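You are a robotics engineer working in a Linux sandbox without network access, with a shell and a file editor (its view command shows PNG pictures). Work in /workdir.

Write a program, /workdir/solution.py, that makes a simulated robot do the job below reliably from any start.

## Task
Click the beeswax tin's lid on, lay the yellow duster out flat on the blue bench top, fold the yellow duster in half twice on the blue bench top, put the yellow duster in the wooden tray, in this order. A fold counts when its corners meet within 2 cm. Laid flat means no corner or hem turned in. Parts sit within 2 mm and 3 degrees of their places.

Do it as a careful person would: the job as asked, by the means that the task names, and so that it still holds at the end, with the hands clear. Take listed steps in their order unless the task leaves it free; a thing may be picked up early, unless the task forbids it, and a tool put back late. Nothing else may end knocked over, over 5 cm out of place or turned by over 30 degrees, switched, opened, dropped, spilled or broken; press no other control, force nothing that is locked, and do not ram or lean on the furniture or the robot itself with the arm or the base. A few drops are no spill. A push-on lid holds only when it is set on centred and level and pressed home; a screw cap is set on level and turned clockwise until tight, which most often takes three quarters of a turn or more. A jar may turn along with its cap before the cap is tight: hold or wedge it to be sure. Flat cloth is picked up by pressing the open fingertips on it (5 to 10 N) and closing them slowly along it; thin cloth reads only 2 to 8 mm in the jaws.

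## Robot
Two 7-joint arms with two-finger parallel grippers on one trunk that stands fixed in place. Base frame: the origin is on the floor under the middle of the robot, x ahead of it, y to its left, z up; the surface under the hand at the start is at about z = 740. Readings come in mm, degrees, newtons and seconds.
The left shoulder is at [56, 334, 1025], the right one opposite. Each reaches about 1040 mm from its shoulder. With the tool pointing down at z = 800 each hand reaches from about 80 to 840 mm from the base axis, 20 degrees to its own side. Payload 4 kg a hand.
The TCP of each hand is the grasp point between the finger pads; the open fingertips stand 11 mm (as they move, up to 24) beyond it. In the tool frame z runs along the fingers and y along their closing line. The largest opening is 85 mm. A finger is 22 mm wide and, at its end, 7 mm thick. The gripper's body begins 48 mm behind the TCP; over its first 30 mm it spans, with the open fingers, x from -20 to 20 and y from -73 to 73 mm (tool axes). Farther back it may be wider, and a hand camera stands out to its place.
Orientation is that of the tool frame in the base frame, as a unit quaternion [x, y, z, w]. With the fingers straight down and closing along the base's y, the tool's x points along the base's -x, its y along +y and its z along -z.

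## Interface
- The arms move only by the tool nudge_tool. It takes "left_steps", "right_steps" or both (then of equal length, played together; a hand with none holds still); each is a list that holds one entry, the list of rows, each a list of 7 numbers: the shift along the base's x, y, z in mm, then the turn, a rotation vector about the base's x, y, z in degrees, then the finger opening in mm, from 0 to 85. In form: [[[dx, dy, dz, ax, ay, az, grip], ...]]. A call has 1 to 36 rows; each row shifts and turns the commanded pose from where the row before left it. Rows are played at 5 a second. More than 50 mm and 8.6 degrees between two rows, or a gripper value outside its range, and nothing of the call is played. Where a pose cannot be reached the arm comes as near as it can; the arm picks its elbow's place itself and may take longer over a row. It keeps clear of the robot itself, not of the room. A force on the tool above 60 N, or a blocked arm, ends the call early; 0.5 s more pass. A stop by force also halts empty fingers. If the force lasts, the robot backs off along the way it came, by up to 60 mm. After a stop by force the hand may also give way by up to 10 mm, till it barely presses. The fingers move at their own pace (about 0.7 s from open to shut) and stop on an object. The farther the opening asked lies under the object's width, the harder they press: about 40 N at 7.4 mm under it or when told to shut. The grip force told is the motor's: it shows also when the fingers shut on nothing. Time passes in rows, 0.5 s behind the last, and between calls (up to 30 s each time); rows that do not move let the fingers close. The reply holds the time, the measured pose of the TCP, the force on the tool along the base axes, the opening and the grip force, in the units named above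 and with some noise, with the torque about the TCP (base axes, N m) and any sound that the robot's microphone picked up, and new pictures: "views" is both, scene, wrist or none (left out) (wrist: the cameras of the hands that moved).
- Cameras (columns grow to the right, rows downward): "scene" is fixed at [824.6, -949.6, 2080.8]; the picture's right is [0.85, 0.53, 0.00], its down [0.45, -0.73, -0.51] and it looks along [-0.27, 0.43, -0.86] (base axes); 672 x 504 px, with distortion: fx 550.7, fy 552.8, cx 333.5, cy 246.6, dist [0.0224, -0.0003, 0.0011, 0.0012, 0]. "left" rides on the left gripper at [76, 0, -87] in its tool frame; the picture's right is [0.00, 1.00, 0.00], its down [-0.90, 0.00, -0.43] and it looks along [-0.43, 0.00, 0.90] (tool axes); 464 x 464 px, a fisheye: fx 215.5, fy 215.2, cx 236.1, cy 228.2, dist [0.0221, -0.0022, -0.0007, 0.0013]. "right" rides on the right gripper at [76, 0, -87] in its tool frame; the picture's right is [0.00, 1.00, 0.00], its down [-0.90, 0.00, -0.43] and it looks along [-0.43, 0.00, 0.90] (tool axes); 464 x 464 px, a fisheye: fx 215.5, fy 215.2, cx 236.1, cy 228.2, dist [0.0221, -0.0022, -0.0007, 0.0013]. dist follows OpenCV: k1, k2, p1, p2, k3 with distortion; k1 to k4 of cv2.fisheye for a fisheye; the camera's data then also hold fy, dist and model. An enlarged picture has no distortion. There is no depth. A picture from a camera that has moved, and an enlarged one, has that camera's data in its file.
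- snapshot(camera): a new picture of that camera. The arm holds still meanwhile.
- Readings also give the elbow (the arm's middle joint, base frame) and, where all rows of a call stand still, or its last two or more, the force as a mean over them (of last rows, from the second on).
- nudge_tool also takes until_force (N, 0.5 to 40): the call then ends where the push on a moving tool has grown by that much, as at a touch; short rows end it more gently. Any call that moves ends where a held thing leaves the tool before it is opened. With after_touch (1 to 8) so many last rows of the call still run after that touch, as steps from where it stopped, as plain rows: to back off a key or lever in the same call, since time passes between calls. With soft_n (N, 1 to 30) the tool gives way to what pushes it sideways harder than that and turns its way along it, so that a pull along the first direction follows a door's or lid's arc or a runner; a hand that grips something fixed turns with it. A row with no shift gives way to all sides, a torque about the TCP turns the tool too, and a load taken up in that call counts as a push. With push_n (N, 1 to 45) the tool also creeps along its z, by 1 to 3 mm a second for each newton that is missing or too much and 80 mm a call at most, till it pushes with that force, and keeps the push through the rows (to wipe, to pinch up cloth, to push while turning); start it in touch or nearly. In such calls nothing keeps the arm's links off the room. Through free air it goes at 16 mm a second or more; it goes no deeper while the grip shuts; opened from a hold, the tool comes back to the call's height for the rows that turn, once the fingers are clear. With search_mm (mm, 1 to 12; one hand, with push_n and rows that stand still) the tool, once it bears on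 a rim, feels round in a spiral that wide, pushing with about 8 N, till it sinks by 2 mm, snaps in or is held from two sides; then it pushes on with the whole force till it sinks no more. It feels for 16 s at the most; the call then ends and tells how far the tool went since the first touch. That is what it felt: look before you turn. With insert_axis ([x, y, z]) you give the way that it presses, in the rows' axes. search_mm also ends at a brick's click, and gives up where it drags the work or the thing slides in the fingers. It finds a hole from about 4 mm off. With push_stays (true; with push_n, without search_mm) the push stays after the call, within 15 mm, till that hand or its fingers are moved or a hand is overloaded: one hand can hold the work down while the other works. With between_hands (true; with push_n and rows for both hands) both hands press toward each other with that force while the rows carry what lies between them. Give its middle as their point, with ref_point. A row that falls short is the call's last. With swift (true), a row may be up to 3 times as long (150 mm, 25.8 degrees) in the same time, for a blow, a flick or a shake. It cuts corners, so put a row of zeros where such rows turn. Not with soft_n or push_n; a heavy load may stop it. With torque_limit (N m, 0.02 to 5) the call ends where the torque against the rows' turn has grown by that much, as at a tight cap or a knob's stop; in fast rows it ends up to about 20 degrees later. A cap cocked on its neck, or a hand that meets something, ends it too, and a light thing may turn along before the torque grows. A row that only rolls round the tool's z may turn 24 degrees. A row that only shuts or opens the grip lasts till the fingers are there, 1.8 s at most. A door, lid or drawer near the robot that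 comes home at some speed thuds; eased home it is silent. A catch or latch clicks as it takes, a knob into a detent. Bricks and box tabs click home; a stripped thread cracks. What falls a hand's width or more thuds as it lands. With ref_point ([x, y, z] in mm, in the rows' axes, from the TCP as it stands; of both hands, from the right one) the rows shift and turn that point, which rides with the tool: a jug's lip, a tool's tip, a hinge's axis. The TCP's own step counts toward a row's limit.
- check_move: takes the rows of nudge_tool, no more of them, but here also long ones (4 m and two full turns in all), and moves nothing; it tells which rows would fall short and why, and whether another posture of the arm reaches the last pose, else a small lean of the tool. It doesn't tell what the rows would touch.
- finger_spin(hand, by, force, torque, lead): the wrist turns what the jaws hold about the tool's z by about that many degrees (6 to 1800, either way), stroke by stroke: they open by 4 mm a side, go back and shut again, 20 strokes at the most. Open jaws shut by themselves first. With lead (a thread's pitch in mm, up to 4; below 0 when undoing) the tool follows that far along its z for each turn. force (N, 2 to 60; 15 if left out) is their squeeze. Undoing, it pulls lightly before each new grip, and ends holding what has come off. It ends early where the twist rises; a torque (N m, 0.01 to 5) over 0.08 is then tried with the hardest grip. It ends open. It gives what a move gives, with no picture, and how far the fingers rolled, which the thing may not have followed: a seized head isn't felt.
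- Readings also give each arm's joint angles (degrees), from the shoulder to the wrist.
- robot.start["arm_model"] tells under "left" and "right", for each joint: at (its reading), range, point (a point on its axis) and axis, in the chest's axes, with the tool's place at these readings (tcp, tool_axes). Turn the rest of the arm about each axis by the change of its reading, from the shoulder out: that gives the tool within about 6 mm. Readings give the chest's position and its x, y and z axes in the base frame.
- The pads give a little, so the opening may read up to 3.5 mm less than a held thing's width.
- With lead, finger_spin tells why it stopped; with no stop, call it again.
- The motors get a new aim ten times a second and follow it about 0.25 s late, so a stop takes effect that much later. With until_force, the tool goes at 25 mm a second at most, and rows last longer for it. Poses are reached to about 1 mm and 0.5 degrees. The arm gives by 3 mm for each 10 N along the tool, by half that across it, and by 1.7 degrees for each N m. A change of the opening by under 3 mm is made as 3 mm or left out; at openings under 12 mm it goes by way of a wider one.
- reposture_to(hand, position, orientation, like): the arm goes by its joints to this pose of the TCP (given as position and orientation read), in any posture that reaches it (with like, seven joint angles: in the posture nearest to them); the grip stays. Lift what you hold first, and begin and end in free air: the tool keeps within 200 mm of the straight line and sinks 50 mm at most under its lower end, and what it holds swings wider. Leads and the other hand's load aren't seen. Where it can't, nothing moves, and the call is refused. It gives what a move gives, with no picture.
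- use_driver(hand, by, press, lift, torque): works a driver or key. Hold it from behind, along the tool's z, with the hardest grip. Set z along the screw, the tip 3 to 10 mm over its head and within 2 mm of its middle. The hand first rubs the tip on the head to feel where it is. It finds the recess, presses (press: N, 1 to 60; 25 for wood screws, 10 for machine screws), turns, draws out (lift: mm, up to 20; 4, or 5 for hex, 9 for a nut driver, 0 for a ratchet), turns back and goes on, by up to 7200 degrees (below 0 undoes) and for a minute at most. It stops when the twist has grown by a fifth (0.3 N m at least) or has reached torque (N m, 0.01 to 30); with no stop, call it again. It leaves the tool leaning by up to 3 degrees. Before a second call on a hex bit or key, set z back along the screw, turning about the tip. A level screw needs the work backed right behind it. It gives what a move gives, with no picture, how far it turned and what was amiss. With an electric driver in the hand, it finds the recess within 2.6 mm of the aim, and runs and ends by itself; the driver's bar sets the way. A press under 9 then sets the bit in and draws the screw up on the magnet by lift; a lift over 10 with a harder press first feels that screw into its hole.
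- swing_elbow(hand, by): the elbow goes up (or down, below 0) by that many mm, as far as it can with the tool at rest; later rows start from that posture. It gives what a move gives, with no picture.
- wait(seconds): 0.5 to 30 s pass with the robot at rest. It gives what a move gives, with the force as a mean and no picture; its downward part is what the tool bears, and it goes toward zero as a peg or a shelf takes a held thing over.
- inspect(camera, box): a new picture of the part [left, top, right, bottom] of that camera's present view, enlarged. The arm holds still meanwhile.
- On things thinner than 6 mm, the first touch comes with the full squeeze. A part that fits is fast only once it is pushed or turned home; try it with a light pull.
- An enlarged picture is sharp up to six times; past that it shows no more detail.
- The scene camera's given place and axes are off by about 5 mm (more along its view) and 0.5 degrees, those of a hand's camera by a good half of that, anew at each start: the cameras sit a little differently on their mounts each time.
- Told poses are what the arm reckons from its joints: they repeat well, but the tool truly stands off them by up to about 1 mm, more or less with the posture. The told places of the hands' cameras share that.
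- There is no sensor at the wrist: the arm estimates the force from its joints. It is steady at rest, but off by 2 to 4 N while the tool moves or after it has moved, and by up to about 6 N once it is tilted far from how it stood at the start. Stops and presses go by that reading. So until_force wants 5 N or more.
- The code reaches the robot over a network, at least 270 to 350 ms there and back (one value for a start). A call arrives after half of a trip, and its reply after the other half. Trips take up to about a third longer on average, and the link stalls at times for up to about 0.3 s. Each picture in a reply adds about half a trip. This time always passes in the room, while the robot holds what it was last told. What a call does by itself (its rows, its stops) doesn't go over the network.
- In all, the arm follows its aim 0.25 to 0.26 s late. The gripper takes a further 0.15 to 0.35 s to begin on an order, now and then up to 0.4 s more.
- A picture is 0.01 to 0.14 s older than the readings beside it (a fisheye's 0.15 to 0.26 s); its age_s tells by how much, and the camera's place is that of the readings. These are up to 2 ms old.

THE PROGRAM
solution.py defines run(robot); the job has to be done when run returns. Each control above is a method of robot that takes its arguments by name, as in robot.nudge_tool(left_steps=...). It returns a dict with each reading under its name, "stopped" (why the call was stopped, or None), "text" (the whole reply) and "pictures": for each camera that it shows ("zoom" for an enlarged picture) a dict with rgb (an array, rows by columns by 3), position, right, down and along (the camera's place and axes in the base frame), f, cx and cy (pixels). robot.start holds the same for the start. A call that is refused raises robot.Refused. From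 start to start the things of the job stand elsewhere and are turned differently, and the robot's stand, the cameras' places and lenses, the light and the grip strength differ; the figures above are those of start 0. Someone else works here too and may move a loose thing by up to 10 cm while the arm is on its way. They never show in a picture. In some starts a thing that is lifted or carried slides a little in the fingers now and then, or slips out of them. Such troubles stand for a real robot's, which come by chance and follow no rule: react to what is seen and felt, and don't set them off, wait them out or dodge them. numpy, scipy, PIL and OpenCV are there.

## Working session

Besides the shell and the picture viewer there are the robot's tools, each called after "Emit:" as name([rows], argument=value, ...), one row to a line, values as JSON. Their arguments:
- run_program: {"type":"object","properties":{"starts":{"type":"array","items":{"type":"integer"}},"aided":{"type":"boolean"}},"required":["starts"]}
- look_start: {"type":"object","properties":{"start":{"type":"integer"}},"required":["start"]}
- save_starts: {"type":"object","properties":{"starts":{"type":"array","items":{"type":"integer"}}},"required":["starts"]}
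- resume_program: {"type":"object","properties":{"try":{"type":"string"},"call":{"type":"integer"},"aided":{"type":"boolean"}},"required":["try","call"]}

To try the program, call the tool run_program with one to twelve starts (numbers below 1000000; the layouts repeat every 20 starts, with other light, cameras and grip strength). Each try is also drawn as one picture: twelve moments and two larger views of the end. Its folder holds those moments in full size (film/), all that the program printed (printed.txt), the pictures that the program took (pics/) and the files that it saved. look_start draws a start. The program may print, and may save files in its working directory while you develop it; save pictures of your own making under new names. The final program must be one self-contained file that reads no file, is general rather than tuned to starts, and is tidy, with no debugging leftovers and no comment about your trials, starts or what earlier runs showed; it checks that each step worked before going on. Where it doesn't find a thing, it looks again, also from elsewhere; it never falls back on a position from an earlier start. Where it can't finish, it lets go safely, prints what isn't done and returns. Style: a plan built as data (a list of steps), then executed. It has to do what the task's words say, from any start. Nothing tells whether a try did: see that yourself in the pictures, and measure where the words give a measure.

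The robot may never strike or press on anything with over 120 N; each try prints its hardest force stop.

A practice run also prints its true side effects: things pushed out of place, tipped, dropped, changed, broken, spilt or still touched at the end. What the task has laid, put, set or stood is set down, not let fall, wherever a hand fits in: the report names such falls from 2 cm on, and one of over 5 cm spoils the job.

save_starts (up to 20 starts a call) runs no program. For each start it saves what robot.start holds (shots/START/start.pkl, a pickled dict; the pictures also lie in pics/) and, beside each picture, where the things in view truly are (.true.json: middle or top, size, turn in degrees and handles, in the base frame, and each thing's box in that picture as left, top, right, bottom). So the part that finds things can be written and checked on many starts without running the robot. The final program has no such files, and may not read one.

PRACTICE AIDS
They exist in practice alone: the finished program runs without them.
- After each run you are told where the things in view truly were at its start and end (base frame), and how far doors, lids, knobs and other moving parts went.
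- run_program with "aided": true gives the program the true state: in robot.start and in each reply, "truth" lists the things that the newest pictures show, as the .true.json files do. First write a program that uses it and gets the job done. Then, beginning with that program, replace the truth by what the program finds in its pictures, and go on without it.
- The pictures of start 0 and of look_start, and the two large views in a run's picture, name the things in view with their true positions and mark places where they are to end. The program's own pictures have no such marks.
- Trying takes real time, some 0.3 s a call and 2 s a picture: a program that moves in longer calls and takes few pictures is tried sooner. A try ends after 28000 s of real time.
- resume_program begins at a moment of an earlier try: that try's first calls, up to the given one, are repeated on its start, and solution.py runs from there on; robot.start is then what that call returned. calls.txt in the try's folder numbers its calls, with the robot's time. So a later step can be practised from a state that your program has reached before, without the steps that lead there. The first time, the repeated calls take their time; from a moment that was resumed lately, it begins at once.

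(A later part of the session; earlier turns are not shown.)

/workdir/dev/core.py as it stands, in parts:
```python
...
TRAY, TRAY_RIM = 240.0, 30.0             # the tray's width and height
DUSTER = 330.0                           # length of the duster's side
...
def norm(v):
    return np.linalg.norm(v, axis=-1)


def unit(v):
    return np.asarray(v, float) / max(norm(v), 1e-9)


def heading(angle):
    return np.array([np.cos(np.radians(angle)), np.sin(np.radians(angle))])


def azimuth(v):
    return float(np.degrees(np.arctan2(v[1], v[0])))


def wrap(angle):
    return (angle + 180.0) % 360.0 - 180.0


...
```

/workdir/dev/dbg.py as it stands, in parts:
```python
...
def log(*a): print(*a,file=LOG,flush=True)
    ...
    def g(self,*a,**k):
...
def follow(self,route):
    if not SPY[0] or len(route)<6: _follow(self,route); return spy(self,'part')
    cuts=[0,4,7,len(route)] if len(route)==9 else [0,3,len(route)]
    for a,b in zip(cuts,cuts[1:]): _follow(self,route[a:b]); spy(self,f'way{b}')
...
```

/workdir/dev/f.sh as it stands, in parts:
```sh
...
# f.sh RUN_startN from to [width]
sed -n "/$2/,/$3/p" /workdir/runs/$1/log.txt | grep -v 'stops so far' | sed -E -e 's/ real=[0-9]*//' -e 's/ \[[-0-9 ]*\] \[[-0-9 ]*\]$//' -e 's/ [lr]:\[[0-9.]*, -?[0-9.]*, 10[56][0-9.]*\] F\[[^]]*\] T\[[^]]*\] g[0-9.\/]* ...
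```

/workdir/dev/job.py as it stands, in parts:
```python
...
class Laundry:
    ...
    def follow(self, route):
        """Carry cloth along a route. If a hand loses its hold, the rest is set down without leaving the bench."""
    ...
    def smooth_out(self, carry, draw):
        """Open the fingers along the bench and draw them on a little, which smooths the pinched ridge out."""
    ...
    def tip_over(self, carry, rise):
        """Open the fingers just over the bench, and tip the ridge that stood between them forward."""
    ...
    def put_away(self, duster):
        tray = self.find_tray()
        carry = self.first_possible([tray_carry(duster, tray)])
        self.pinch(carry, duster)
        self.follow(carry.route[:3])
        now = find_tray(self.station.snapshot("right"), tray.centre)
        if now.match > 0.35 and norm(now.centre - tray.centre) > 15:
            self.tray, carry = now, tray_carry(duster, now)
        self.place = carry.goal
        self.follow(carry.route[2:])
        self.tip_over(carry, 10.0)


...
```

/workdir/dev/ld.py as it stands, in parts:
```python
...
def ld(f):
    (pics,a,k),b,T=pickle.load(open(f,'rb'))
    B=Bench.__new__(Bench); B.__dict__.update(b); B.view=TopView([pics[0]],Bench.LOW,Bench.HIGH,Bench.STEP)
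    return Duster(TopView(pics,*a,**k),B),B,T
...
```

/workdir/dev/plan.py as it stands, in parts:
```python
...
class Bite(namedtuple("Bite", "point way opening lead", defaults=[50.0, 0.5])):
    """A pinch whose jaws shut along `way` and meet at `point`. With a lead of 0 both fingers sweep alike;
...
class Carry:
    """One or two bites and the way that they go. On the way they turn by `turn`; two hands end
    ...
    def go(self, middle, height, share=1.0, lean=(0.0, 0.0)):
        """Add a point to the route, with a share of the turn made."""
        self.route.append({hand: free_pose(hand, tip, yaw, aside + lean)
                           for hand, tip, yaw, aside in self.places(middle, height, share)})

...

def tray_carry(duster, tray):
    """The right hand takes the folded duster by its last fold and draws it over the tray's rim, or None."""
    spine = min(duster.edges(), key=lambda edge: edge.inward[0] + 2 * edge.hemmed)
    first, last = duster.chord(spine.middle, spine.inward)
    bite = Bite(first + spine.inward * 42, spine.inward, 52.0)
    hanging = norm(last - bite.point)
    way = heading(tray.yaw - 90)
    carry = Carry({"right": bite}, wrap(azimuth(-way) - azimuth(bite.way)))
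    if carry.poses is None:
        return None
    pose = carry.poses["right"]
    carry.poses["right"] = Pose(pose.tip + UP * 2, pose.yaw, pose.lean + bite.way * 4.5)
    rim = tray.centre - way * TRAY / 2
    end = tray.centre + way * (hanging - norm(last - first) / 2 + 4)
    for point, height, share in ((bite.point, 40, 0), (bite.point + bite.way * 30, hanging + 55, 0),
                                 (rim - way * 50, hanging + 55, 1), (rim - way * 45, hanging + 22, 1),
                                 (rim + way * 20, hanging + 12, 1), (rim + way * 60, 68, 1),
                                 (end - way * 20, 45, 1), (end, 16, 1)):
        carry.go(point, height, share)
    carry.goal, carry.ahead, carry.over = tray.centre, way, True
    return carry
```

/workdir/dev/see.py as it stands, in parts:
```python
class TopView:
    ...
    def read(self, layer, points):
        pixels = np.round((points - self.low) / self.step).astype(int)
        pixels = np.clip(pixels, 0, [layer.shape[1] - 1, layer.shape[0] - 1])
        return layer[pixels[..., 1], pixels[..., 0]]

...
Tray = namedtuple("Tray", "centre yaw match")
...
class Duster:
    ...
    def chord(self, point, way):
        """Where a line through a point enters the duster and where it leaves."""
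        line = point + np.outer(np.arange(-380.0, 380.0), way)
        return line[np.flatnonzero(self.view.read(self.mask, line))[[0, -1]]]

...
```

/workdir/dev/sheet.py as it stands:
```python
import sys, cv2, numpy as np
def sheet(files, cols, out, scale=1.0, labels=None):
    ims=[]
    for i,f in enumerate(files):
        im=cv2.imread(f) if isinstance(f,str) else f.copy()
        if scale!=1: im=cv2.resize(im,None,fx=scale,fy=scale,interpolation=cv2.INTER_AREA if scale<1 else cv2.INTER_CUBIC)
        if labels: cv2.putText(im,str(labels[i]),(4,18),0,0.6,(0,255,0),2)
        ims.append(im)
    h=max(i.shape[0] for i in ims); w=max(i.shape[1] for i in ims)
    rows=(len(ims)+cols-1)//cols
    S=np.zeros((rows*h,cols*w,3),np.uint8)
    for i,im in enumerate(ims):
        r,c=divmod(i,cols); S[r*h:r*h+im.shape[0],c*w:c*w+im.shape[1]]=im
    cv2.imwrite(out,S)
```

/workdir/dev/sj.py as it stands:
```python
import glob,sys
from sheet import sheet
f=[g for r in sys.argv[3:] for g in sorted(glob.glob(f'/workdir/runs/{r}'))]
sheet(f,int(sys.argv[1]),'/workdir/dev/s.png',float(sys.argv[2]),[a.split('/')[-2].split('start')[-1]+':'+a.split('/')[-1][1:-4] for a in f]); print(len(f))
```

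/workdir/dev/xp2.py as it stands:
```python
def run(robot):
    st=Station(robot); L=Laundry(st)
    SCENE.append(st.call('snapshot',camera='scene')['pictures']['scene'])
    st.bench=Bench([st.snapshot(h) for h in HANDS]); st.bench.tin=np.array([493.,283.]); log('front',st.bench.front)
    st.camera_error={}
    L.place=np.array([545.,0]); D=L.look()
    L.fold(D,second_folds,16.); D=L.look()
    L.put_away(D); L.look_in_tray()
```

View /workdir/dev/s.png

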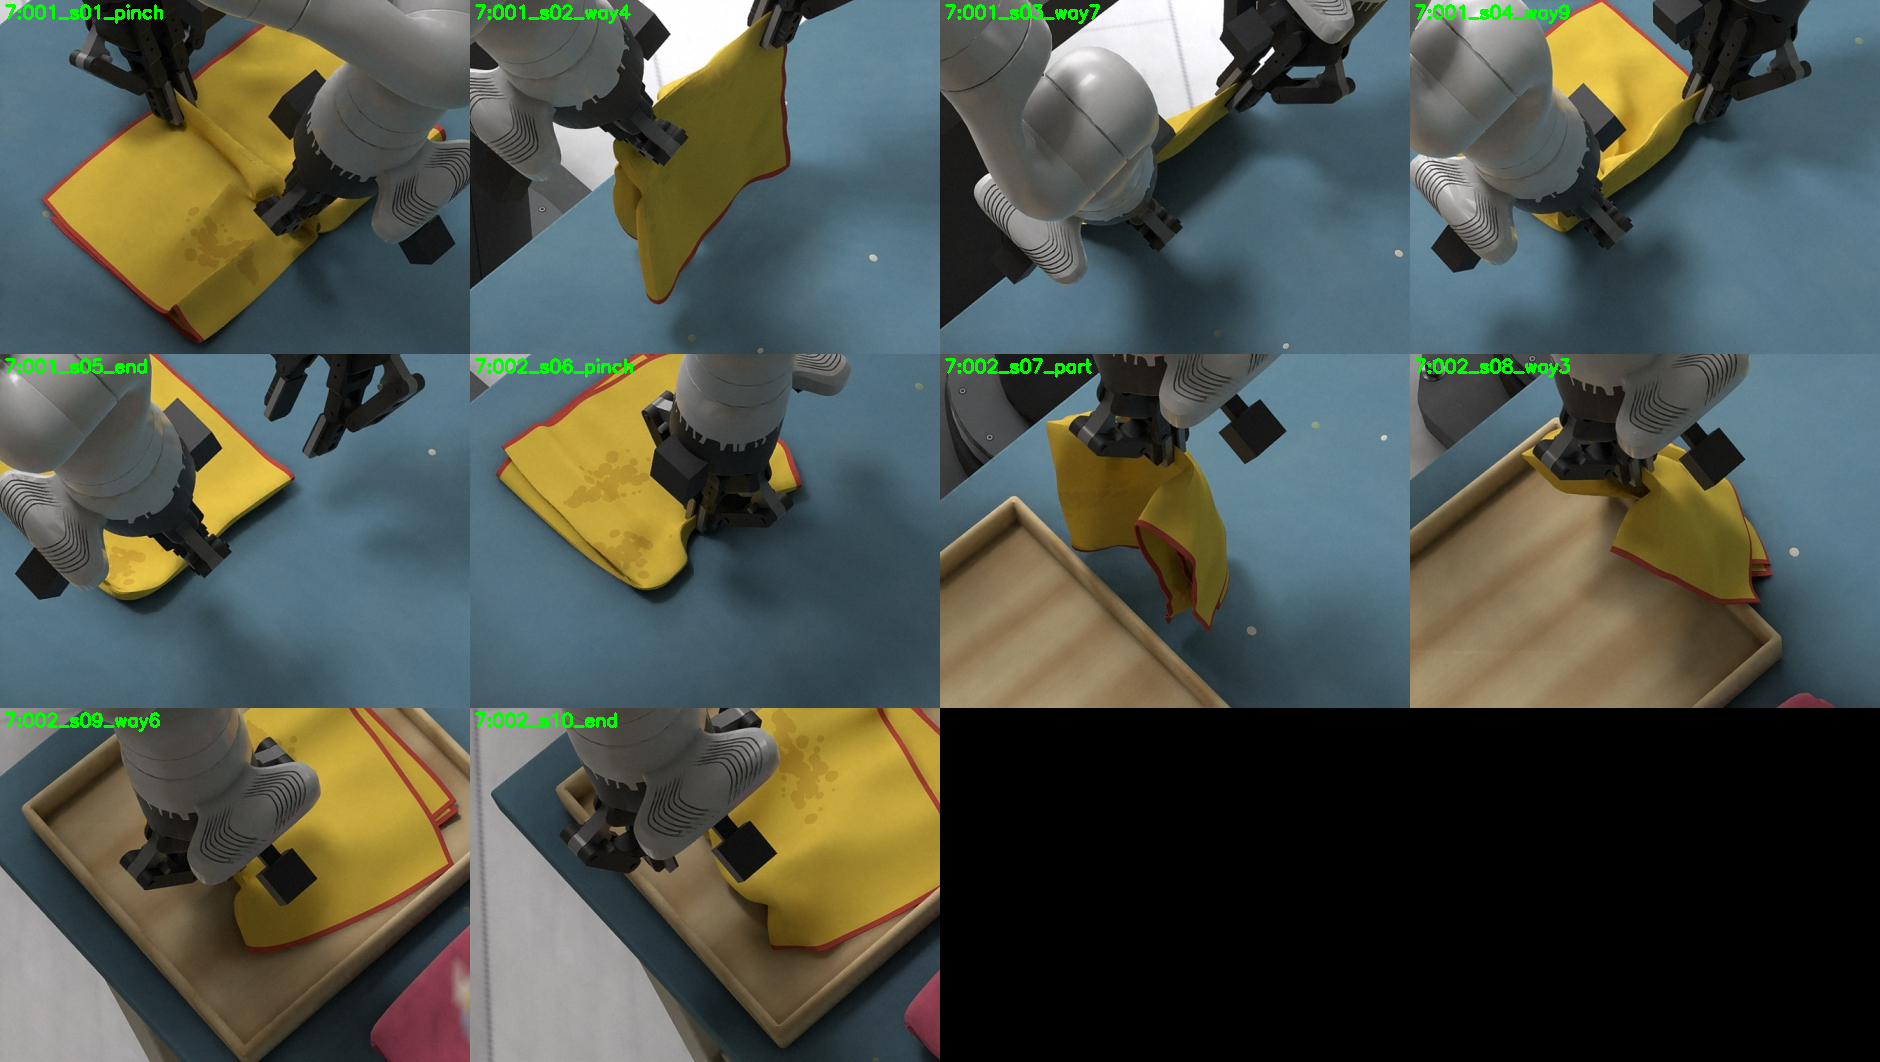

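```bash
cd /workdir/runs; grep -h CALIB 025_start7/log.txt; for r in 025_start*; do echo == $r; grep -n -A14 'TRAY Tray' $r/log.txt | grep -E 'pinch|cloth|CARRY|IN TRAY' | sed -E -e 's/ real=[0-9]*//' -e 's/ \[[-0-9 ]*\] \[[-0-9 ]*\]$//' -e 's/ T\[[^]]*\]//g' | cut -c1-200; grep -A1 'IN TRAY' $r/log.txt | cut -c1-200; done; ls 024_start7; grep -v 'stops so far' 024_start7/log.txt | sed -E -e 's/ real=[0-9]*//' -e 's/ \[[-0-9 ]*\] \[[-0-9 ]*\]$//' -e 's/ T\[[^]]*\]//g' | cut -c1-200 | tail -50
```

```text
   CALIB left [ 1.7 -0.6  0. ]
   CALIB left [ 1.7 -0.6  0. ]
   CALIB right [3.6 1.  0. ]
== 025_start0
== 025_start1
== 025_start2
== 025_start3
== 025_start4
== 025_start5
524-   CARRY over True right bite [517.9 -59.5] az -179 yaw 91 lean [-0.  0.] -> [ 486.4 -399.   756. ] yaw -4;
532-[pinch] t=1172.5 #569 l:[400.3, 479.7, 1052.4] F[2.2, -0.3, 1.3] g30.9/0.0 r:[518.8, -58.4, 767.8] F[2.8, 0.4, 9.6] g10.9/34.8
   IN TRAY False
   cloth [[401, 14, 742], [403, 1, 741], [398, 13, 743], [398, 3, 742]] top 768.0 open 0.25 DIST [13, 13, 10, 11, 3, 5]
--
   IN TRAY False
   cloth [[503, -163, 741], [565, -269, 754], [575, -296, 747], [475, -185, 756]] top 808.0 open 0.28 DIST [123, 30, 150, 39, 151, 123]
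== 025_start6
== 025_start7
calls.txt
film
film.png
log.txt
pics
printed.txt
solution.py
x001_look.pkl
x001_look.png
x002_f2wp.pkl
x002_f2wp.png
x003_f2hang.pkl
x003_f2hang.png
x004_f2down.pkl
x004_f2down.png
x005_look.pkl
x005_look.png
x006_f2end.pkl
x006_f2end.png
x007_Twp.pkl
x007_Twp.png
x008_Tpinch.pkl
x008_Tpinch.png
x009_Thang.pkl
x009_Thang.png
x010_Trim.pkl
x010_Trim.png
x011_Tdown.pkl
x011_Tdown.png
x012_Tend.pkl
x012_Tend.png
x013_Tend.pkl
x013_Tend.png
   right load offset 6 tilt -0.12 -0.11 -0.11 pos err [0.8 0.7]
[gpinch] t=263.8 #14 l:[399.3, 480.8, 1052.8] F[0.7, -0.6, -0.3] g85.2/0.1 r:[545.4, -0.8, 766.0] F[-1.1, -2.1, 6.6] g4.5/20.6
   saved x002_f2wp
   cloth [[458, -128, 742], [470, -131, 741], [477, 133, 741], [466, 128, 750]] 782.0 0.4
   MOVED [ 39.  39. -33. -33.]
   check: every row is in reach
   can True
[follow] t=268.8 #18 l:[399.5, 480.8, 1052.6] F[-0.1, 0.1, 1.3] g85.2/0.1 r:[291.4, -0.2, 938.3] F[-0.7, -0.3, -0.3] g4.5/21.2
   saved x003_f2hang
   cloth [[287, 83, 785], [287, 65, 776], [292, 68, 773], [316, 70, 780]] 947.0 0.06
[follow] t=274.0 #21 l:[399.5, 480.8, 1052.7] F[0.7, -0.2, 1.1] g85.2/0.0 r:[560.7, -0.6, 773.4] F[-1.6, 0.1, 0.0] g4.5/20.7
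   saved x004_f2down
   cloth [[431, 89, 746], [426, 70, 746], [425, 69, 745], [427, 75, 746]] 788.0 0.23
[gfold2] t=276.2 #23 l:[399.5, 480.8, 1052.7] F[0.8, -0.3, 1.0] g85.2/0.1 r:[560.2, -0.2, 774.0] F[-1.4, 0.3, 0.0] g34.5/0.1
[gfold2] t=278.2 #24 l:[399.5, 480.8, 1052.7] F[0.2, -0.2, 1.1] g85.2/0.0 r:[611.0, -0.4, 864.0] F[0.4, -1.0, -2.2] g34.5/0.0
[look] t=280.8 #25 l:[400.4, 480.2, 1052.5] F[0.3, -0.6, 0.8] g85.2/0.1 r:[461.3, -36.0, 1063.5] F[0.4, -1.3, 0.0] g85.2/0.2
   cloth [[431, 89, 746], [426, 70, 746], [425, 69, 745], [427, 75, 746]] 768.0 0.27
   SEEN area 0.27 hemmed 0.54 inner 0 flat False [178.9 159.5 166.4 159.5] [438.4 -88.4 597.4 -75.9 594.9  90.4 435.4  90.4]
   DIST ['10:20', '20:21', '21:2', '30:15', '31:5', '32:6']
   saved x006_f2end
   sides [ 0.  0. 10. 10.]
   long 172.2517682596777 free 108.2517682596777
[gpinch] t=284.9 #29 l:[399.5, 479.3, 1052.8] F[0.3, -1.5, 0.3] g85.2/0.1 r:[570.4, 8.1, 783.0] F[-1.5, -0.3, -0.8] g70.5/0.1
[gpinch] t=286.1 #30 l:[399.6, 479.3, 1052.8] F[0.5, -1.5, 0.3] g85.2/0.0 r:[571.0, 6.7, 769.5] F[-1.9, -0.2, -0.9] g70.5/0.1
[gpinch] t=288.0 #31 l:[399.4, 479.3, 1052.9] F[0.3, -1.6, 0.5] g85.2/0.0 r:[570.9, 6.4, 758.0] F[-1.6, -0.3, 7.3] g71.7/2.4
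   right load offset 33 tilt 0.24 -0.49 -0.08 pos err [-0.1 -0.4]
[gpinch] t=290.6 #32 l:[399.4, 479.3, 1052.9] F[0.5, -1.5, 0.1] g85.2/0.0 r:[536.6, 7.4, 761.6] F[-2.1, 0.3, 8.7] g40.8/1.6
[gpinch] t=292.4 #33 l:[399.5, 479.3, 1052.9] F[0.3, -1.7, 0.2] g85.2/0.0 r:[537.0, 6.6, 767.0] F[0.0, -0.6, 5.4] g9.3/20.9
   saved x007_Twp
   cloth [[429, 91, 745], [423, 73, 746], [422, 71, 745], [425, 78, 746]] 775.0 0.22
   MOVED [2. 3. 3. 2.]
   saved x008_Tpinch
   check: every row is in reach
   can True
[follow] t=298.1 #38 l:[399.7, 479.1, 1052.8] F[0.3, -1.9, -0.3] g85.2/0.1 r:[493.2, -296.0, 881.5] F[-0.5, 0.6, -2.0] g7.5/19.0
   saved x009_Thang
   cloth [[575, -274, 748], [550, -287, 742], [557, -306, 741], [561, -315, 742]] 890.0 0.1
[follow] t=300.7 #40 l:[399.5, 479.3, 1052.8] F[0.5, -2.0, -0.4] g85.2/0.1 r:[491.9, -399.6, 827.7] F[-0.9, 0.0, 0.5] g7.5/19.1
   saved x010_Trim
   cloth [[577, -305, 751], [556, -316, 743], [560, -316, 741], [561, -325, 741]] 837.0 0.19
[follow] t=303.2 #42 l:[399.6, 479.3, 1052.8] F[0.2, -2.2, -0.8] g85.2/0.1 r:[489.0, -482.5, 778.4] F[-0.1, 0.5, -0.6] g7.5/18.8
   saved x011_Tdown
   cloth [[584, -377, 750], [560, -368, 752], [565, -367, 751], [568, -367, 750]] 789.0 0.22
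[gtray] t=305.2 #44 l:[399.6, 479.3, 1052.8] F[0.0, -2.4, -0.8] g85.2/0.1 r:[489.1, -482.0, 778.9] F[0.0, 0.3, -0.7] g36.9/0.0
[gtray] t=307.3 #45 l:[399.6, 479.3, 1052.8] F[-1.0, -1.8, -1.2] g85.2/0.1 r:[488.3, -521.1, 869.3] F[-0.1, -0.4, -1.7] g36.9/0.1
[gtray] t=310.1 #46 l:[399.6, 479.3, 1052.9] F[1.3, -2.5, -2.3] g85.2/0.0 r:[433.7, -444.3, 1062.9] F[-1.1, 0.4, -0.9] g84.9/0.1
   saved x012_Tend
   saved x013_Tend
   cloth [[584, -379, 749], [560, -368, 752], [565, -367, 751], [568, -367, 750]] 777.0 0.25
   DIST ['10:27', '20:23', '21:5', '30:20', '31:8', '32:3']
```

```bash
cd /workdir/dev; python3 - <<'E'
import cv2,numpy as np
R='../runs/028_start7/'
a=cv2.imread(R+'x002_look.png'); b=cv2.imread(R+'x002_s06_pinch.jpg'); c=cv2.imread(R+'x002_s07_part.jpg')
import glob
print(sorted(glob.glob(R+'pics/*.png')))
f=lambda im: cv2.resize(im,None,fx=600/im.shape[0],fy=600/im.shape[0])
cv2.imwrite('s.png',np.hstack([f(a[:330,:330]),f(b),f(c[:,100:550])]))
E
```

```text
['../runs/028_start7/pics/159_right.png', '../runs/028_start7/pics/160_scene.png', '../runs/028_start7/pics/161_left.png', '../runs/028_start7/pics/162_right.png', '../runs/028_start7/pics/164_left.png', '../runs/028_start7/pics/165_zoom.png', '../runs/028_start7/pics/166_zoom.png', '../runs/028_start7/pics/167_zoom.png', '../runs/028_start7/pics/168_zoom.png', '../runs/028_start7/pics/172_left.png', '../runs/028_start7/pics/173_right.png', '../runs/028_start7/pics/177_zoom.png', '../runs/028_start7/pics/180_zoom.png', '../runs/028_start7/pics/182_zoom.png', '../runs/028_start7/pics/184_zoom.png', '../runs/028_start7/pics/187_zoom.png', '../runs/028_start7/pics/190_left.png', '../runs/028_start7/pics/191_zoom.png', '../runs/028_start7/pics/193_right.png', '../runs/028_start7/pics/196_right.png', '../runs/028_start7/pics/201_zoom.png',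 '../runs/028_start7/pics/203_zoom.png', '../runs/028_start7/pics/204_right.png', '../runs/028_start7/pics/206_zoom.png', '../runs/028_start7/pics/208_zoom.png', '../runs/028_start7/pics/211_zoom.png', '../runs/028_start7/pics/214_right.png']
```

View /workdir/dev/s.png

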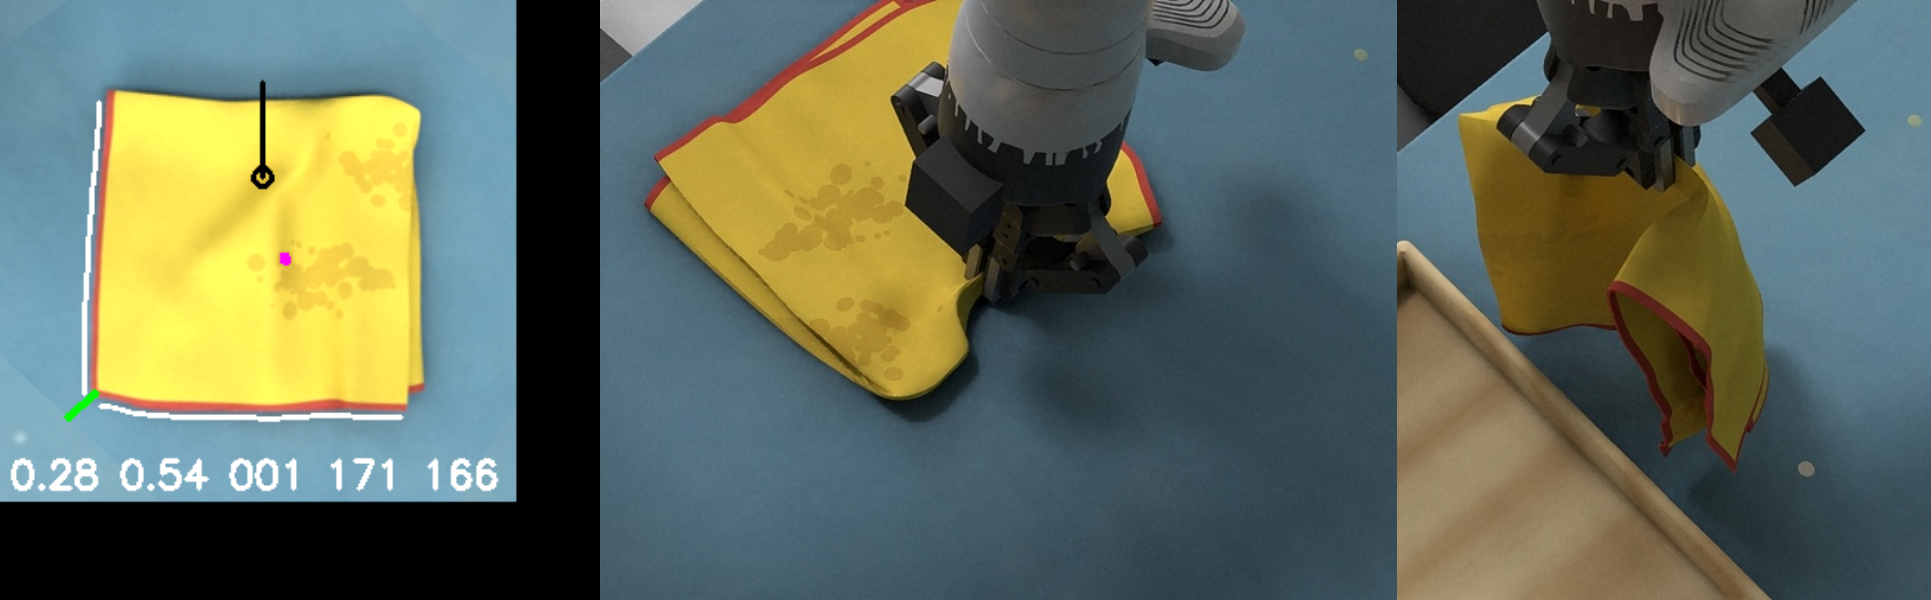

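```bash
cd /workdir/dev
python3 - <<'E'
s=open('plan.py').read()
i=s.index('def tray_carry')
s=s[:i]+'''def tray_carry(duster, tray):
    """The right hand takes the folded duster by the corner where its folds meet, which holds all layers together,
    and draws it in over a corner of the tray; or None."""
    edges = duster.edges()
    first, second = min(zip(edges, edges[1:] + edges[:1]), key=lambda pair: pair[0].hemmed + pair[1].hemmed)
    inward = unit(first.inward + second.inward)
    corner = np.linalg.solve([first.inward, second.inward], [first.middle @ first.inward, second.middle @ second.inward])
    bite = Bite(duster.chord(corner, inward)[0] + inward * 48, inward, 60.0)
    way = heading(tray.yaw - 45)
    carry = Carry({"right": bite}, wrap(azimuth(-way) - azimuth(inward)))
    if carry.poses is None:
        return None
    ahead = norm(duster.centre - bite.point)
    hanging = ahead + DUSTER / 8 ** 0.5
    rim, end = tray.centre - way * TRAY / 2 ** 0.5, tray.centre + way * ahead
    for point, height, share in ((bite.point, 40, 0), (bite.point + inward * 50, hanging + 55, 0),
                                 (rim - way * 40, hanging + 55, 1), (rim - way * 35, hanging + 10, 1),
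                                 (rim + way * 25, hanging - 10, 1), (rim + way * 110, 80, 1),
                                 (end - way * 20, 42, 1), (end, 12, 1)):
        carry.go(point, height, share)
    carry.goal, carry.ahead = tray.centre, way
    return carry


'''
open('plan.py','w').write(s)
s=open('job.py').read()
s=s.replace("""        self.follow(carry.route[2:])
        self.tip_over(carry, 10.0)""","""        self.follow(carry.route[2:])
        self.smooth_out(carry, 4.0)""")
open('job.py','w').write(s)
s=open('xp2.py').read()
s=s.replace("st.camera_error={}","st.camera_error={'left':np.array([1.7,-.6,0])}")
open('xp2.py','w').write(s)
s=open('dbg.py').read()
s=s.replace("cuts=[0,4,7,len(route)] if len(route)==9 else [0,3,len(route)]","cuts=[0,len(route)] if len(route)==9 else [0,3,4,len(route)]")
open('dbg.py','w').write(s)
E
./mk.sh core.py see.py plan.py job.py draw.py dbg.py xp2.py; cat ld.py; python3 - <<'E'
exec(open('ld.py').read())
D,B,T=ld('../runs/028_start7/x002_look.pkl')
c=tray_carry(D,Tray(np.array([496.,-459]),0,1))
print(c.bites,c.turn,c.poses)
for r in c.route: print(r)
E
```

```text
import sys,glob,pickle,time; sys.path.insert(0,'/workdir')
from solution import *
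np.set_printoptions(precision=0, suppress=True, linewidth=200)
def ld(f):
    (pics,a,k),b,T=pickle.load(open(f,'rb'))
    B=Bench.__new__(Bench); B.__dict__.update(b); B.view=TopView([pics[0]],Bench.LOW,Bench.HIGH,Bench.STEP)
    return Duster(TopView(pics,*a,**k),B),B,T
def files(*specs):
    f=[]
    for r in specs:
        r,*rg=r.split(':'); g=sorted(glob.glob(f'/workdir/runs/{r}/x*look.pkl'))
        f+=[g[int(i)-1] for i in rg[0].split(',')] if len(rg)==1 else g[int(rg[0])-1:int(rg[1])] if rg else g
    return f
def up(im): return np.ascontiguousarray(im.transpose(1,0,2)[::-1,::-1])
def grid(ims,cols,size,labels,out='/workdir/dev/s.png'):
    rows=(len(ims)+cols-1)//cols; o=np.zeros((rows*size[1],cols*size[0],3),np.uint8)
    for i,(im,l) in enumerate(zip(ims,labels)):
        k=min(size[0]/im.shape[1],size[1]/im.shape[0],1); im=cv2.resize(im,None,fx=k,fy=k,interpolation=cv2.INTER_AREA); cv2.putText(im,l,(2,14),0,0.5,(255,255,255),2)
        y,x=i//cols*size[1],i%cols*size[0]; o[y:y+im.shape[0],x:x+im.shape[1]]=im[:size[1],:size[0]]
    cv2.imwrite(out,o[...,::-1])
def lab(f): return f.split('/')[-2].split('start')[-1]+':'+f.split('/')[-1][1:4]
{'right': Bite(point=array([ 526., -110.]), way=array([-1.,  1.]), opening=60.0, lead=0.5)} -1.004770856033133 {'right': Pose(tip=array([ 548., -131.,  739.]), yaw=46.00477085603313, lean=array([0., 0.]))}
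{'right': Pose(tip=array([ 526., -110.,  780.]), yaw=np.float64(46.00477085603313), lean=array([0., 0.]))}
{'right': Pose(tip=array([490., -75., 980.]), yaw=np.float64(46.00477085603313), lean=array([0., 0.]))}
{'right': Pose(tip=array([ 348., -311.,  980.]), yaw=np.float64(45.0), lean=array([0., 0.]))}
{'right': Pose(tip=array([ 351., -314.,  935.]), yaw=np.float64(45.0), lean=array([0., 0.]))}
{'right': Pose(tip=array([ 394., -357.,  915.]), yaw=np.float64(45.0), lean=array([0., 0.]))}
{'right': Pose(tip=array([ 454., -417.,  820.]), yaw=np.float64(45.0), lean=array([0., 0.]))}
{'right': Pose(tip=array([ 530., -493.,  782.]), yaw=np.float64(45.0), lean=array([0., 0.]))}
{'right': Pose(tip=array([ 544., -507.,  752.]), yaw=np.float64(45.0), lean=array([0., 0.]))}
```

Emit:
resume_program(try="023_start7", call=129, aided=true)

```text
start 7: the program ran to its end; ended at 324 s after 50 calls; force stops 0; side effects: none; picture: runs/029_start7/film.png
truly, at the start (base frame, mm): beeswax tin middle [493.0, 283.0, 754.0], turned -9.0 degrees; beeswax lid middle [410.0, 443.0, 745.0], turned 58.0 degrees; yellow duster middle [425.0, -65.0, 759.0], its own corners [[462.0, -10.0, 741.0], [544.0, -85.0, 741.0], [397.0, -27.0, 789.0], [397.0, 20.0, 741.0]], 22% lying open; blue bench top top [628.0, -10.0, 740.0], turned -90.0 degrees; duster tray top [491.0, -460.0, 745.0], turned -91.0 degrees; pink t-shirt middle [798.0, 425.0, 776.0], its own corners (two of the hem, then the upper outer ends) [[728.0, 423.0, 746.0], [789.0, 424.0, 746.0], [828.0, 329.0, 745.0], [741.0, 506.0, 749.0]], the middle of its top edge [883.0, 427.0, 747.0], 19% lying open; wash basket middle [793.0, 420.0, 777.0], turned -90.0 degrees
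truly, at the end (base frame, mm): beeswax tin middle [493.0, 283.0, 754.0], turned -9.0 degrees; beeswax lid middle [410.0, 443.0, 745.0], turned 58.0 degrees; yellow duster middle [492.0, -457.0, 750.0], its own corners [[436.0, -355.0, 760.0], [416.0, -382.0, 746.0], [402.0, -400.0, 746.0], [440.0, -360.0, 755.0]], 29% lying open; blue bench top top [628.0, -10.0, 740.0], turned -90.0 degrees; duster tray top [493.0, -461.0, 745.0], turned -91.0 degrees; wooden tray middle [493.0, -461.0, 755.0], turned -91.0 degrees; folded pink t-shirt middle [755.0, -435.0, 771.0], turned -89.0 degrees
```

```bash
cd /workdir/dev; cat > lg2.sh <<'E'
#!/bin/bash
cat ../runs/$1/log.txt | grep -v 'stops so far' | grep -vE 'view_from|press_on|MOVED|check:' | sed -E -e 's/ real=[0-9]*//' -e 's/ \[[-0-9 ]*\] \[[-0-9 ]*\]$//' -e 's/ T\[[^]]*\]//g' -e 's/ [lr]:\[[0-9.]*, -?[0-9.]*, 10[56][0-9.]*\] F\[[^]]*\] g[0-9.\/]*//' | cut -c1-${2:-200}
E
chmod +x lg2.sh; ./lg2.sh 029_start7; python3 sj.py 4 0.7 "029_start7/x*.jpg"
```

```text
front 334.0
   SEEN x001_look #9 area 0.53 hemmed 0.68 flaps [] flat 0 once 1 twice 0 [334.1 159.7 341.  166.4] [ 462.2 -169.2  621.9 -170.2  628.9  170.8  462.7  164.9]
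   cloth [[459, -167, 742], [471, -170, 741], [476, 166, 741], [465, 161, 750]] top 759.0 open 0.51 DIST [12, 336, 15, 328, 333, 331]
   CARRY over True turn -89 width 115 left bite [481.   -2.4] az 89 yaw -1 lean [30.  -0.7] -> [520.   -2.5 752.2] yaw -90; right bite [597.9  -5.1] az 89 yaw -1 lean [-14.    0.3] -> [ 520.  -117.5  
[pinch] t=267.3 #16 l:[470.3, -2.0, 767.4] F[0.6, -0.3, 9.8] g3.3/20.7 r:[605.1, -3.6, 767.4] F[-1.8, -0.9, 8.7] g6.0/7.0
[pinch] t=269.4 #17 l:[468.7, -1.7, 767.8] F[1.3, -2.3, 5.8] g3.3/20.6 r:[604.8, -4.1, 767.7] F[-1.6, -0.2, 2.2] g3.3/20.7
   SPY pinch
   cloth [[452, -123, 741], [473, -135, 741], [481, 129, 741], [471, 123, 751]] top 778.0 open 0.39 DIST [24, 264, 15, 247, 254, 258]
[follow] t=277.0 #19 l:[519.9, 5.2, 773.9] F[-2.5, -1.2, 6.3] g3.9/20.9 r:[520.0, -127.3, 771.2] F[-1.8, 0.3, 1.3] g3.3/20.8
   SPY way9
   cloth [[391, 23, 748], [384, 0, 741], [377, -13, 741], [396, 12, 744]] top 781.0 open 0.23 DIST [25, 15, 32, 13, 39, 17]
[tip_over] t=280.1 #21 l:[520.7, 4.1, 774.1] F[-2.4, -1.1, 0.7] g31.5/0.0 r:[519.7, -127.3, 770.4] F[-0.7, 0.1, -0.1] g31.2/0.1
[tip_over] t=282.0 #22 l:[563.3, 6.3, 857.1] F[-0.9, -1.5, 0.9] g31.5/0.0 r:[564.6, -127.2, 856.8] F[-0.4, -0.7, -1.9] g31.2/0.1
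   SPY end
   cloth [[398, 26, 747], [386, 0, 741], [377, -12, 741], [396, 13, 745]] top 763.0 open 0.28 DIST [29, 15, 32, 13, 44, 17]
   SEEN x002_look #26 area 0.29 hemmed 0.55 flaps [10] flat 0 once 0 twice 1 [188.9 154.2 168.9 162.6] [ 405.2 -162.8  558.6 -147.   559.9   21.9  397.4   25.9]
   cloth [[398, 26, 747], [386, 0, 741], [377, -12, 741], [396, 13, 745]] top 763.0 open 0.28 DIST [29, 15, 32, 13, 44, 17]
   TRAY Tray(centre=array([ 496., -459.]), yaw=0, match=0.801661491394043) {'name': 'duster tray', 'top': [491.0, -460.0, 745.0], 'size': [233.0, 223.0], 'yaw': -91.0}
   CARRY over False turn -4 width 0 right bite [ 526.4 -108.4] az 139 yaw 49 lean [0. 0.] -> [ 545.3 -508.3  752. ] yaw 45;
[pinch] t=302.4 #34 r:[527.5, -106.4, 766.9] F[-1.2, -0.4, 10.9] g3.9/21.0
   SPY pinch
   cloth [[397, 26, 747], [386, 1, 741], [377, -11, 741], [395, 14, 745]] top 766.0 open 0.26 DIST [28, 15, 31, 12, 42, 16]
[follow] t=307.0 #36 r:[345.4, -312.6, 997.3] F[0.1, 0.4, -1.0] g3.6/20.6
   SPY part
   cloth [[329, -285, 782], [339, -325, 786], [334, -341, 786], [366, -312, 777]] top 995.0 open 0.1 DIST [41, 17, 44, 46, 56, 31]
[follow] t=310.2 #39 r:[394.5, -356.8, 938.8] F[-1.0, -0.4, -1.2] g3.6/20.8
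   SPY way3
   cloth [[351, -302, 741], [344, -336, 741], [342, -356, 741], [376, -318, 741]] top 937.0 open 0.12 DIST [35, 20, 51, 30, 55, 37]
[follow] t=312.4 #41 r:[454.4, -416.3, 843.3] F[-1.1, 1.3, -1.3] g3.6/20.9
   SPY way4
   cloth [[337, -283, 741], [324, -317, 740], [317, -342, 740], [363, -314, 741]] top 842.0 open 0.23 DIST [36, 26, 54, 40, 62, 39]
[follow] t=315.0 #43 r:[545.0, -508.8, 776.4] F[-1.3, -0.2, 1.5] g3.9/20.7
   SPY way6
   cloth [[432, -353, 760], [412, -380, 746], [398, -397, 746], [437, -358, 755]] top 775.0 open 0.28 DIST [36, 22, 56, 9, 57, 34]
[smooth_out] t=317.0 #45 r:[545.0, -509.0, 773.9] F[-0.4, -0.6, 2.6] g3.9/21.2
[smooth_out] t=319.1 #46 r:[568.1, -532.4, 768.1] F[-2.0, 0.5, 0.3] g60.0/0.1
[smooth_out] t=320.6 #47 r:[568.5, -532.8, 848.4] F[-0.2, 0.2, -2.2] g60.3/0.0
   SPY end
   cloth [[436, -355, 760], [416, -382, 746], [402, -400, 746], [440, -360, 755]] top 770.0 open 0.29 DIST [36, 23, 56, 8, 58, 34]
   IN TRAY True
   cloth [[436, -355, 760], [416, -382, 746], [402, -400, 746], [440, -360, 755]] top 770.0 open 0.29 DIST [36, 23, 56, 8, 58, 34]
9
```

View /workdir/dev/s.png

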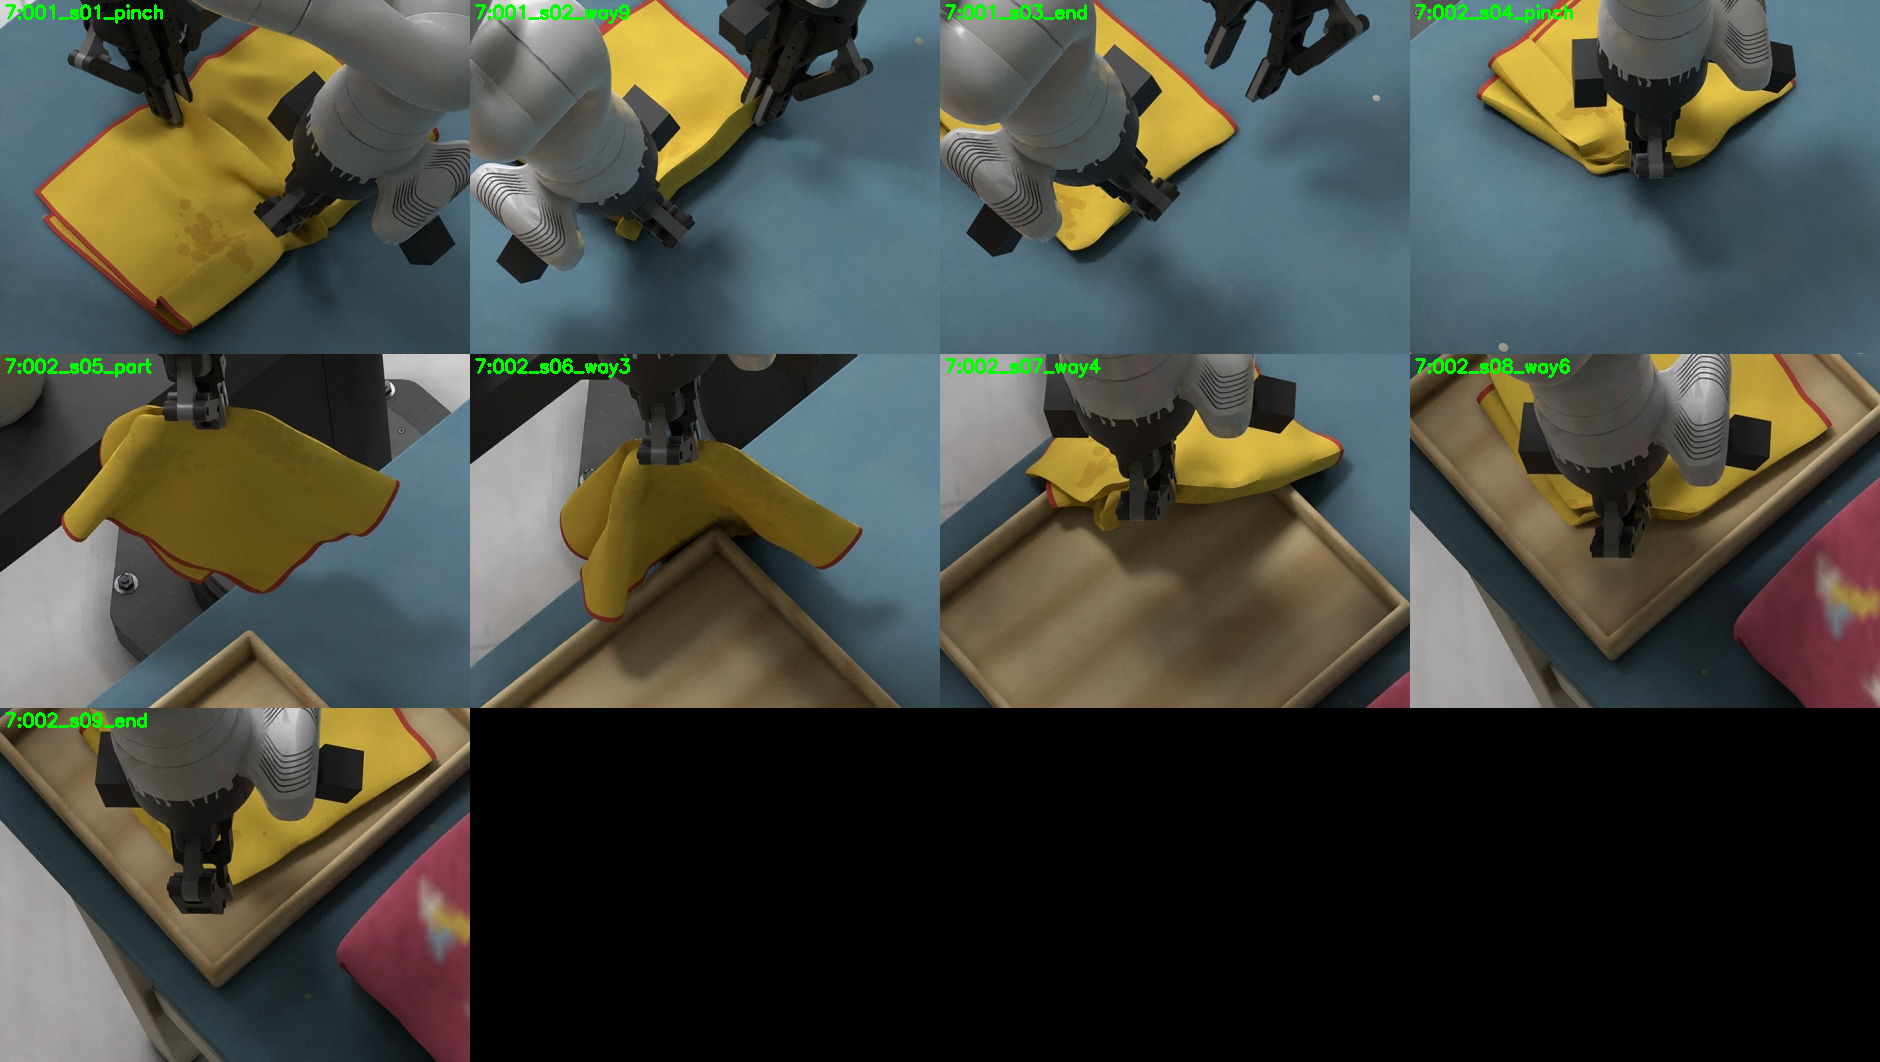

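```bash
cd /workdir/runs; cat ../dev/xp.py | head -60; grep -E 'pinch|MOVED|cloth|XP|try' 026_start7/log.txt | sed -E -e 's/ real=[0-9]*//' -e 's/ \[[-0-9 ]*\] \[[-0-9 ]*\]$//' -e 's/ T\[[^]]*\]//g' -e 's/ [lr]:\[[0-9.]*, -?[0-9.]*, 10[56][0-9.]*\] F\[[^]]*\] g[0-9.\/]*//' | cut -c1-160 | head -70
```

```text
import time
np.set_printoptions(precision=1, suppress=True, linewidth=200)
LOG=open('log.txt','w')
def log(*a): print(*a,file=LOG,flush=True)
def own(A):
    for t in A.state.get('truth') or []:
        if t['name']=='yellow duster': return np.array(t['own_corners'],float),t['top_z']
    return np.full((4,3),np.nan),0
def st(A,tag,hands):
    L=A.state
    log(f"  [{tag}] t={L['time']} real={time.time()%10000:.0f}",*[f"{h[0]}:{L[h+'_position']} lean {np.round(A.pose(h).lean,2).tolist()} F{L[h+'_force']} T{L[h+'_ft_torque']} g{L[h+'_finger_gap']}/{L[h+'_grip_force']}" for h in hands],L['stopped'] or '')
def ext(o): return np.interp(o,[0,44,60,80,85],[24.3,22,19,13,11])
def press(A,poses,opening,force):
    for h in poses: A.opening[h]=opening
    A.move({h:[p.shifted(UP*50),p.shifted(UP*14)] for h,p in poses.items()},[300,120],16); st(A,'hover',poses)
    A.lower({h:p.shifted(UP*(ext(opening)-23+1.5)) for h,p in poses.items()},10.0)
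    A.stay(poses,5,push_n=force); st(A,'pressed',poses)
def close(A,hands,profile,force):
    A.play({h:[[0,0,0.1*(-1)**i,0,0,0,g] for i,g in enumerate(profile)] for h in hands},push_n=force)
    for h in hands: A.opening[h]=profile[-1]
    st(A,'closed',hands)
def run(robot):
    A=Arms(robot); H='right'
    A.move({H:[look_pose(H,np.array([545.,0]),200.)],'left':[parked('left')]},300,16)
    A.call('snapshot',camera=H); c,_=own(A); log(c)
    FAST=[0]*6
    slow=lambda o:[o-4,o-8,o-12,o-16,o-21,o-26]+[0]*5
    for off,o,f,prof in [(-50,80,7,FAST),(50,80,15,FAST),(0,60,7,slow(60)),(-83,60,15,slow(60)),(83,60,4,FAST),(-17,60,7,FAST),(17,60,25,FAST)]:
        try:
            c0,_=own(A); p=np.array([c0[:,0].mean()+80,c0[:,1].mean()+off])
            log('TEST',off,o,f,'slow' if prof[0] else 'fast')
            press(A,{H:Pose(above(p,0),0.0,np.zeros(2))},o,f)
            close(A,[H],prof,f)
            A.call('snapshot',camera=H); c1,top=own(A); log('   MOVED y',(c1-c0)[:,1],'x',(c1-c0)[:,0],'top',top)
            A.stay([H],2,push_n=5); close(A,[H],[o]*5,5); A.lift([H],50)
            c2,top=own(A); log('   AFTER y',(c2-c0)[:,1],'x',(c2-c0)[:,0],'top',top)
        except (Setback,robot.Refused) as e: log('ERR',e)
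   MOVED y [ 27.  28. -32. -32.] x [8. 9. 3. 4.] top 779.0
   MOVED y [ 20.  15. -25. -25.] x [ 3.  3.  5. 13.] top 776.0
   MOVED y [  5.   1. -25. -27.] x [  1.   1. -12. -13.] top 779.0
   MOVED y [4. 6. 0. 0.] x [7. 9. 0. 0.] top 766.0
   MOVED y [  0.   0. -25. -23.] x [-1.  0.  3.  3.] top 778.0
   MOVED y [20. 16.  1. -2.] x [1. 1. 0. 1.] top 773.0
   MOVED y [19. 20.  0. -2.] x [1. 2. 1. 0.] top 784.0
```

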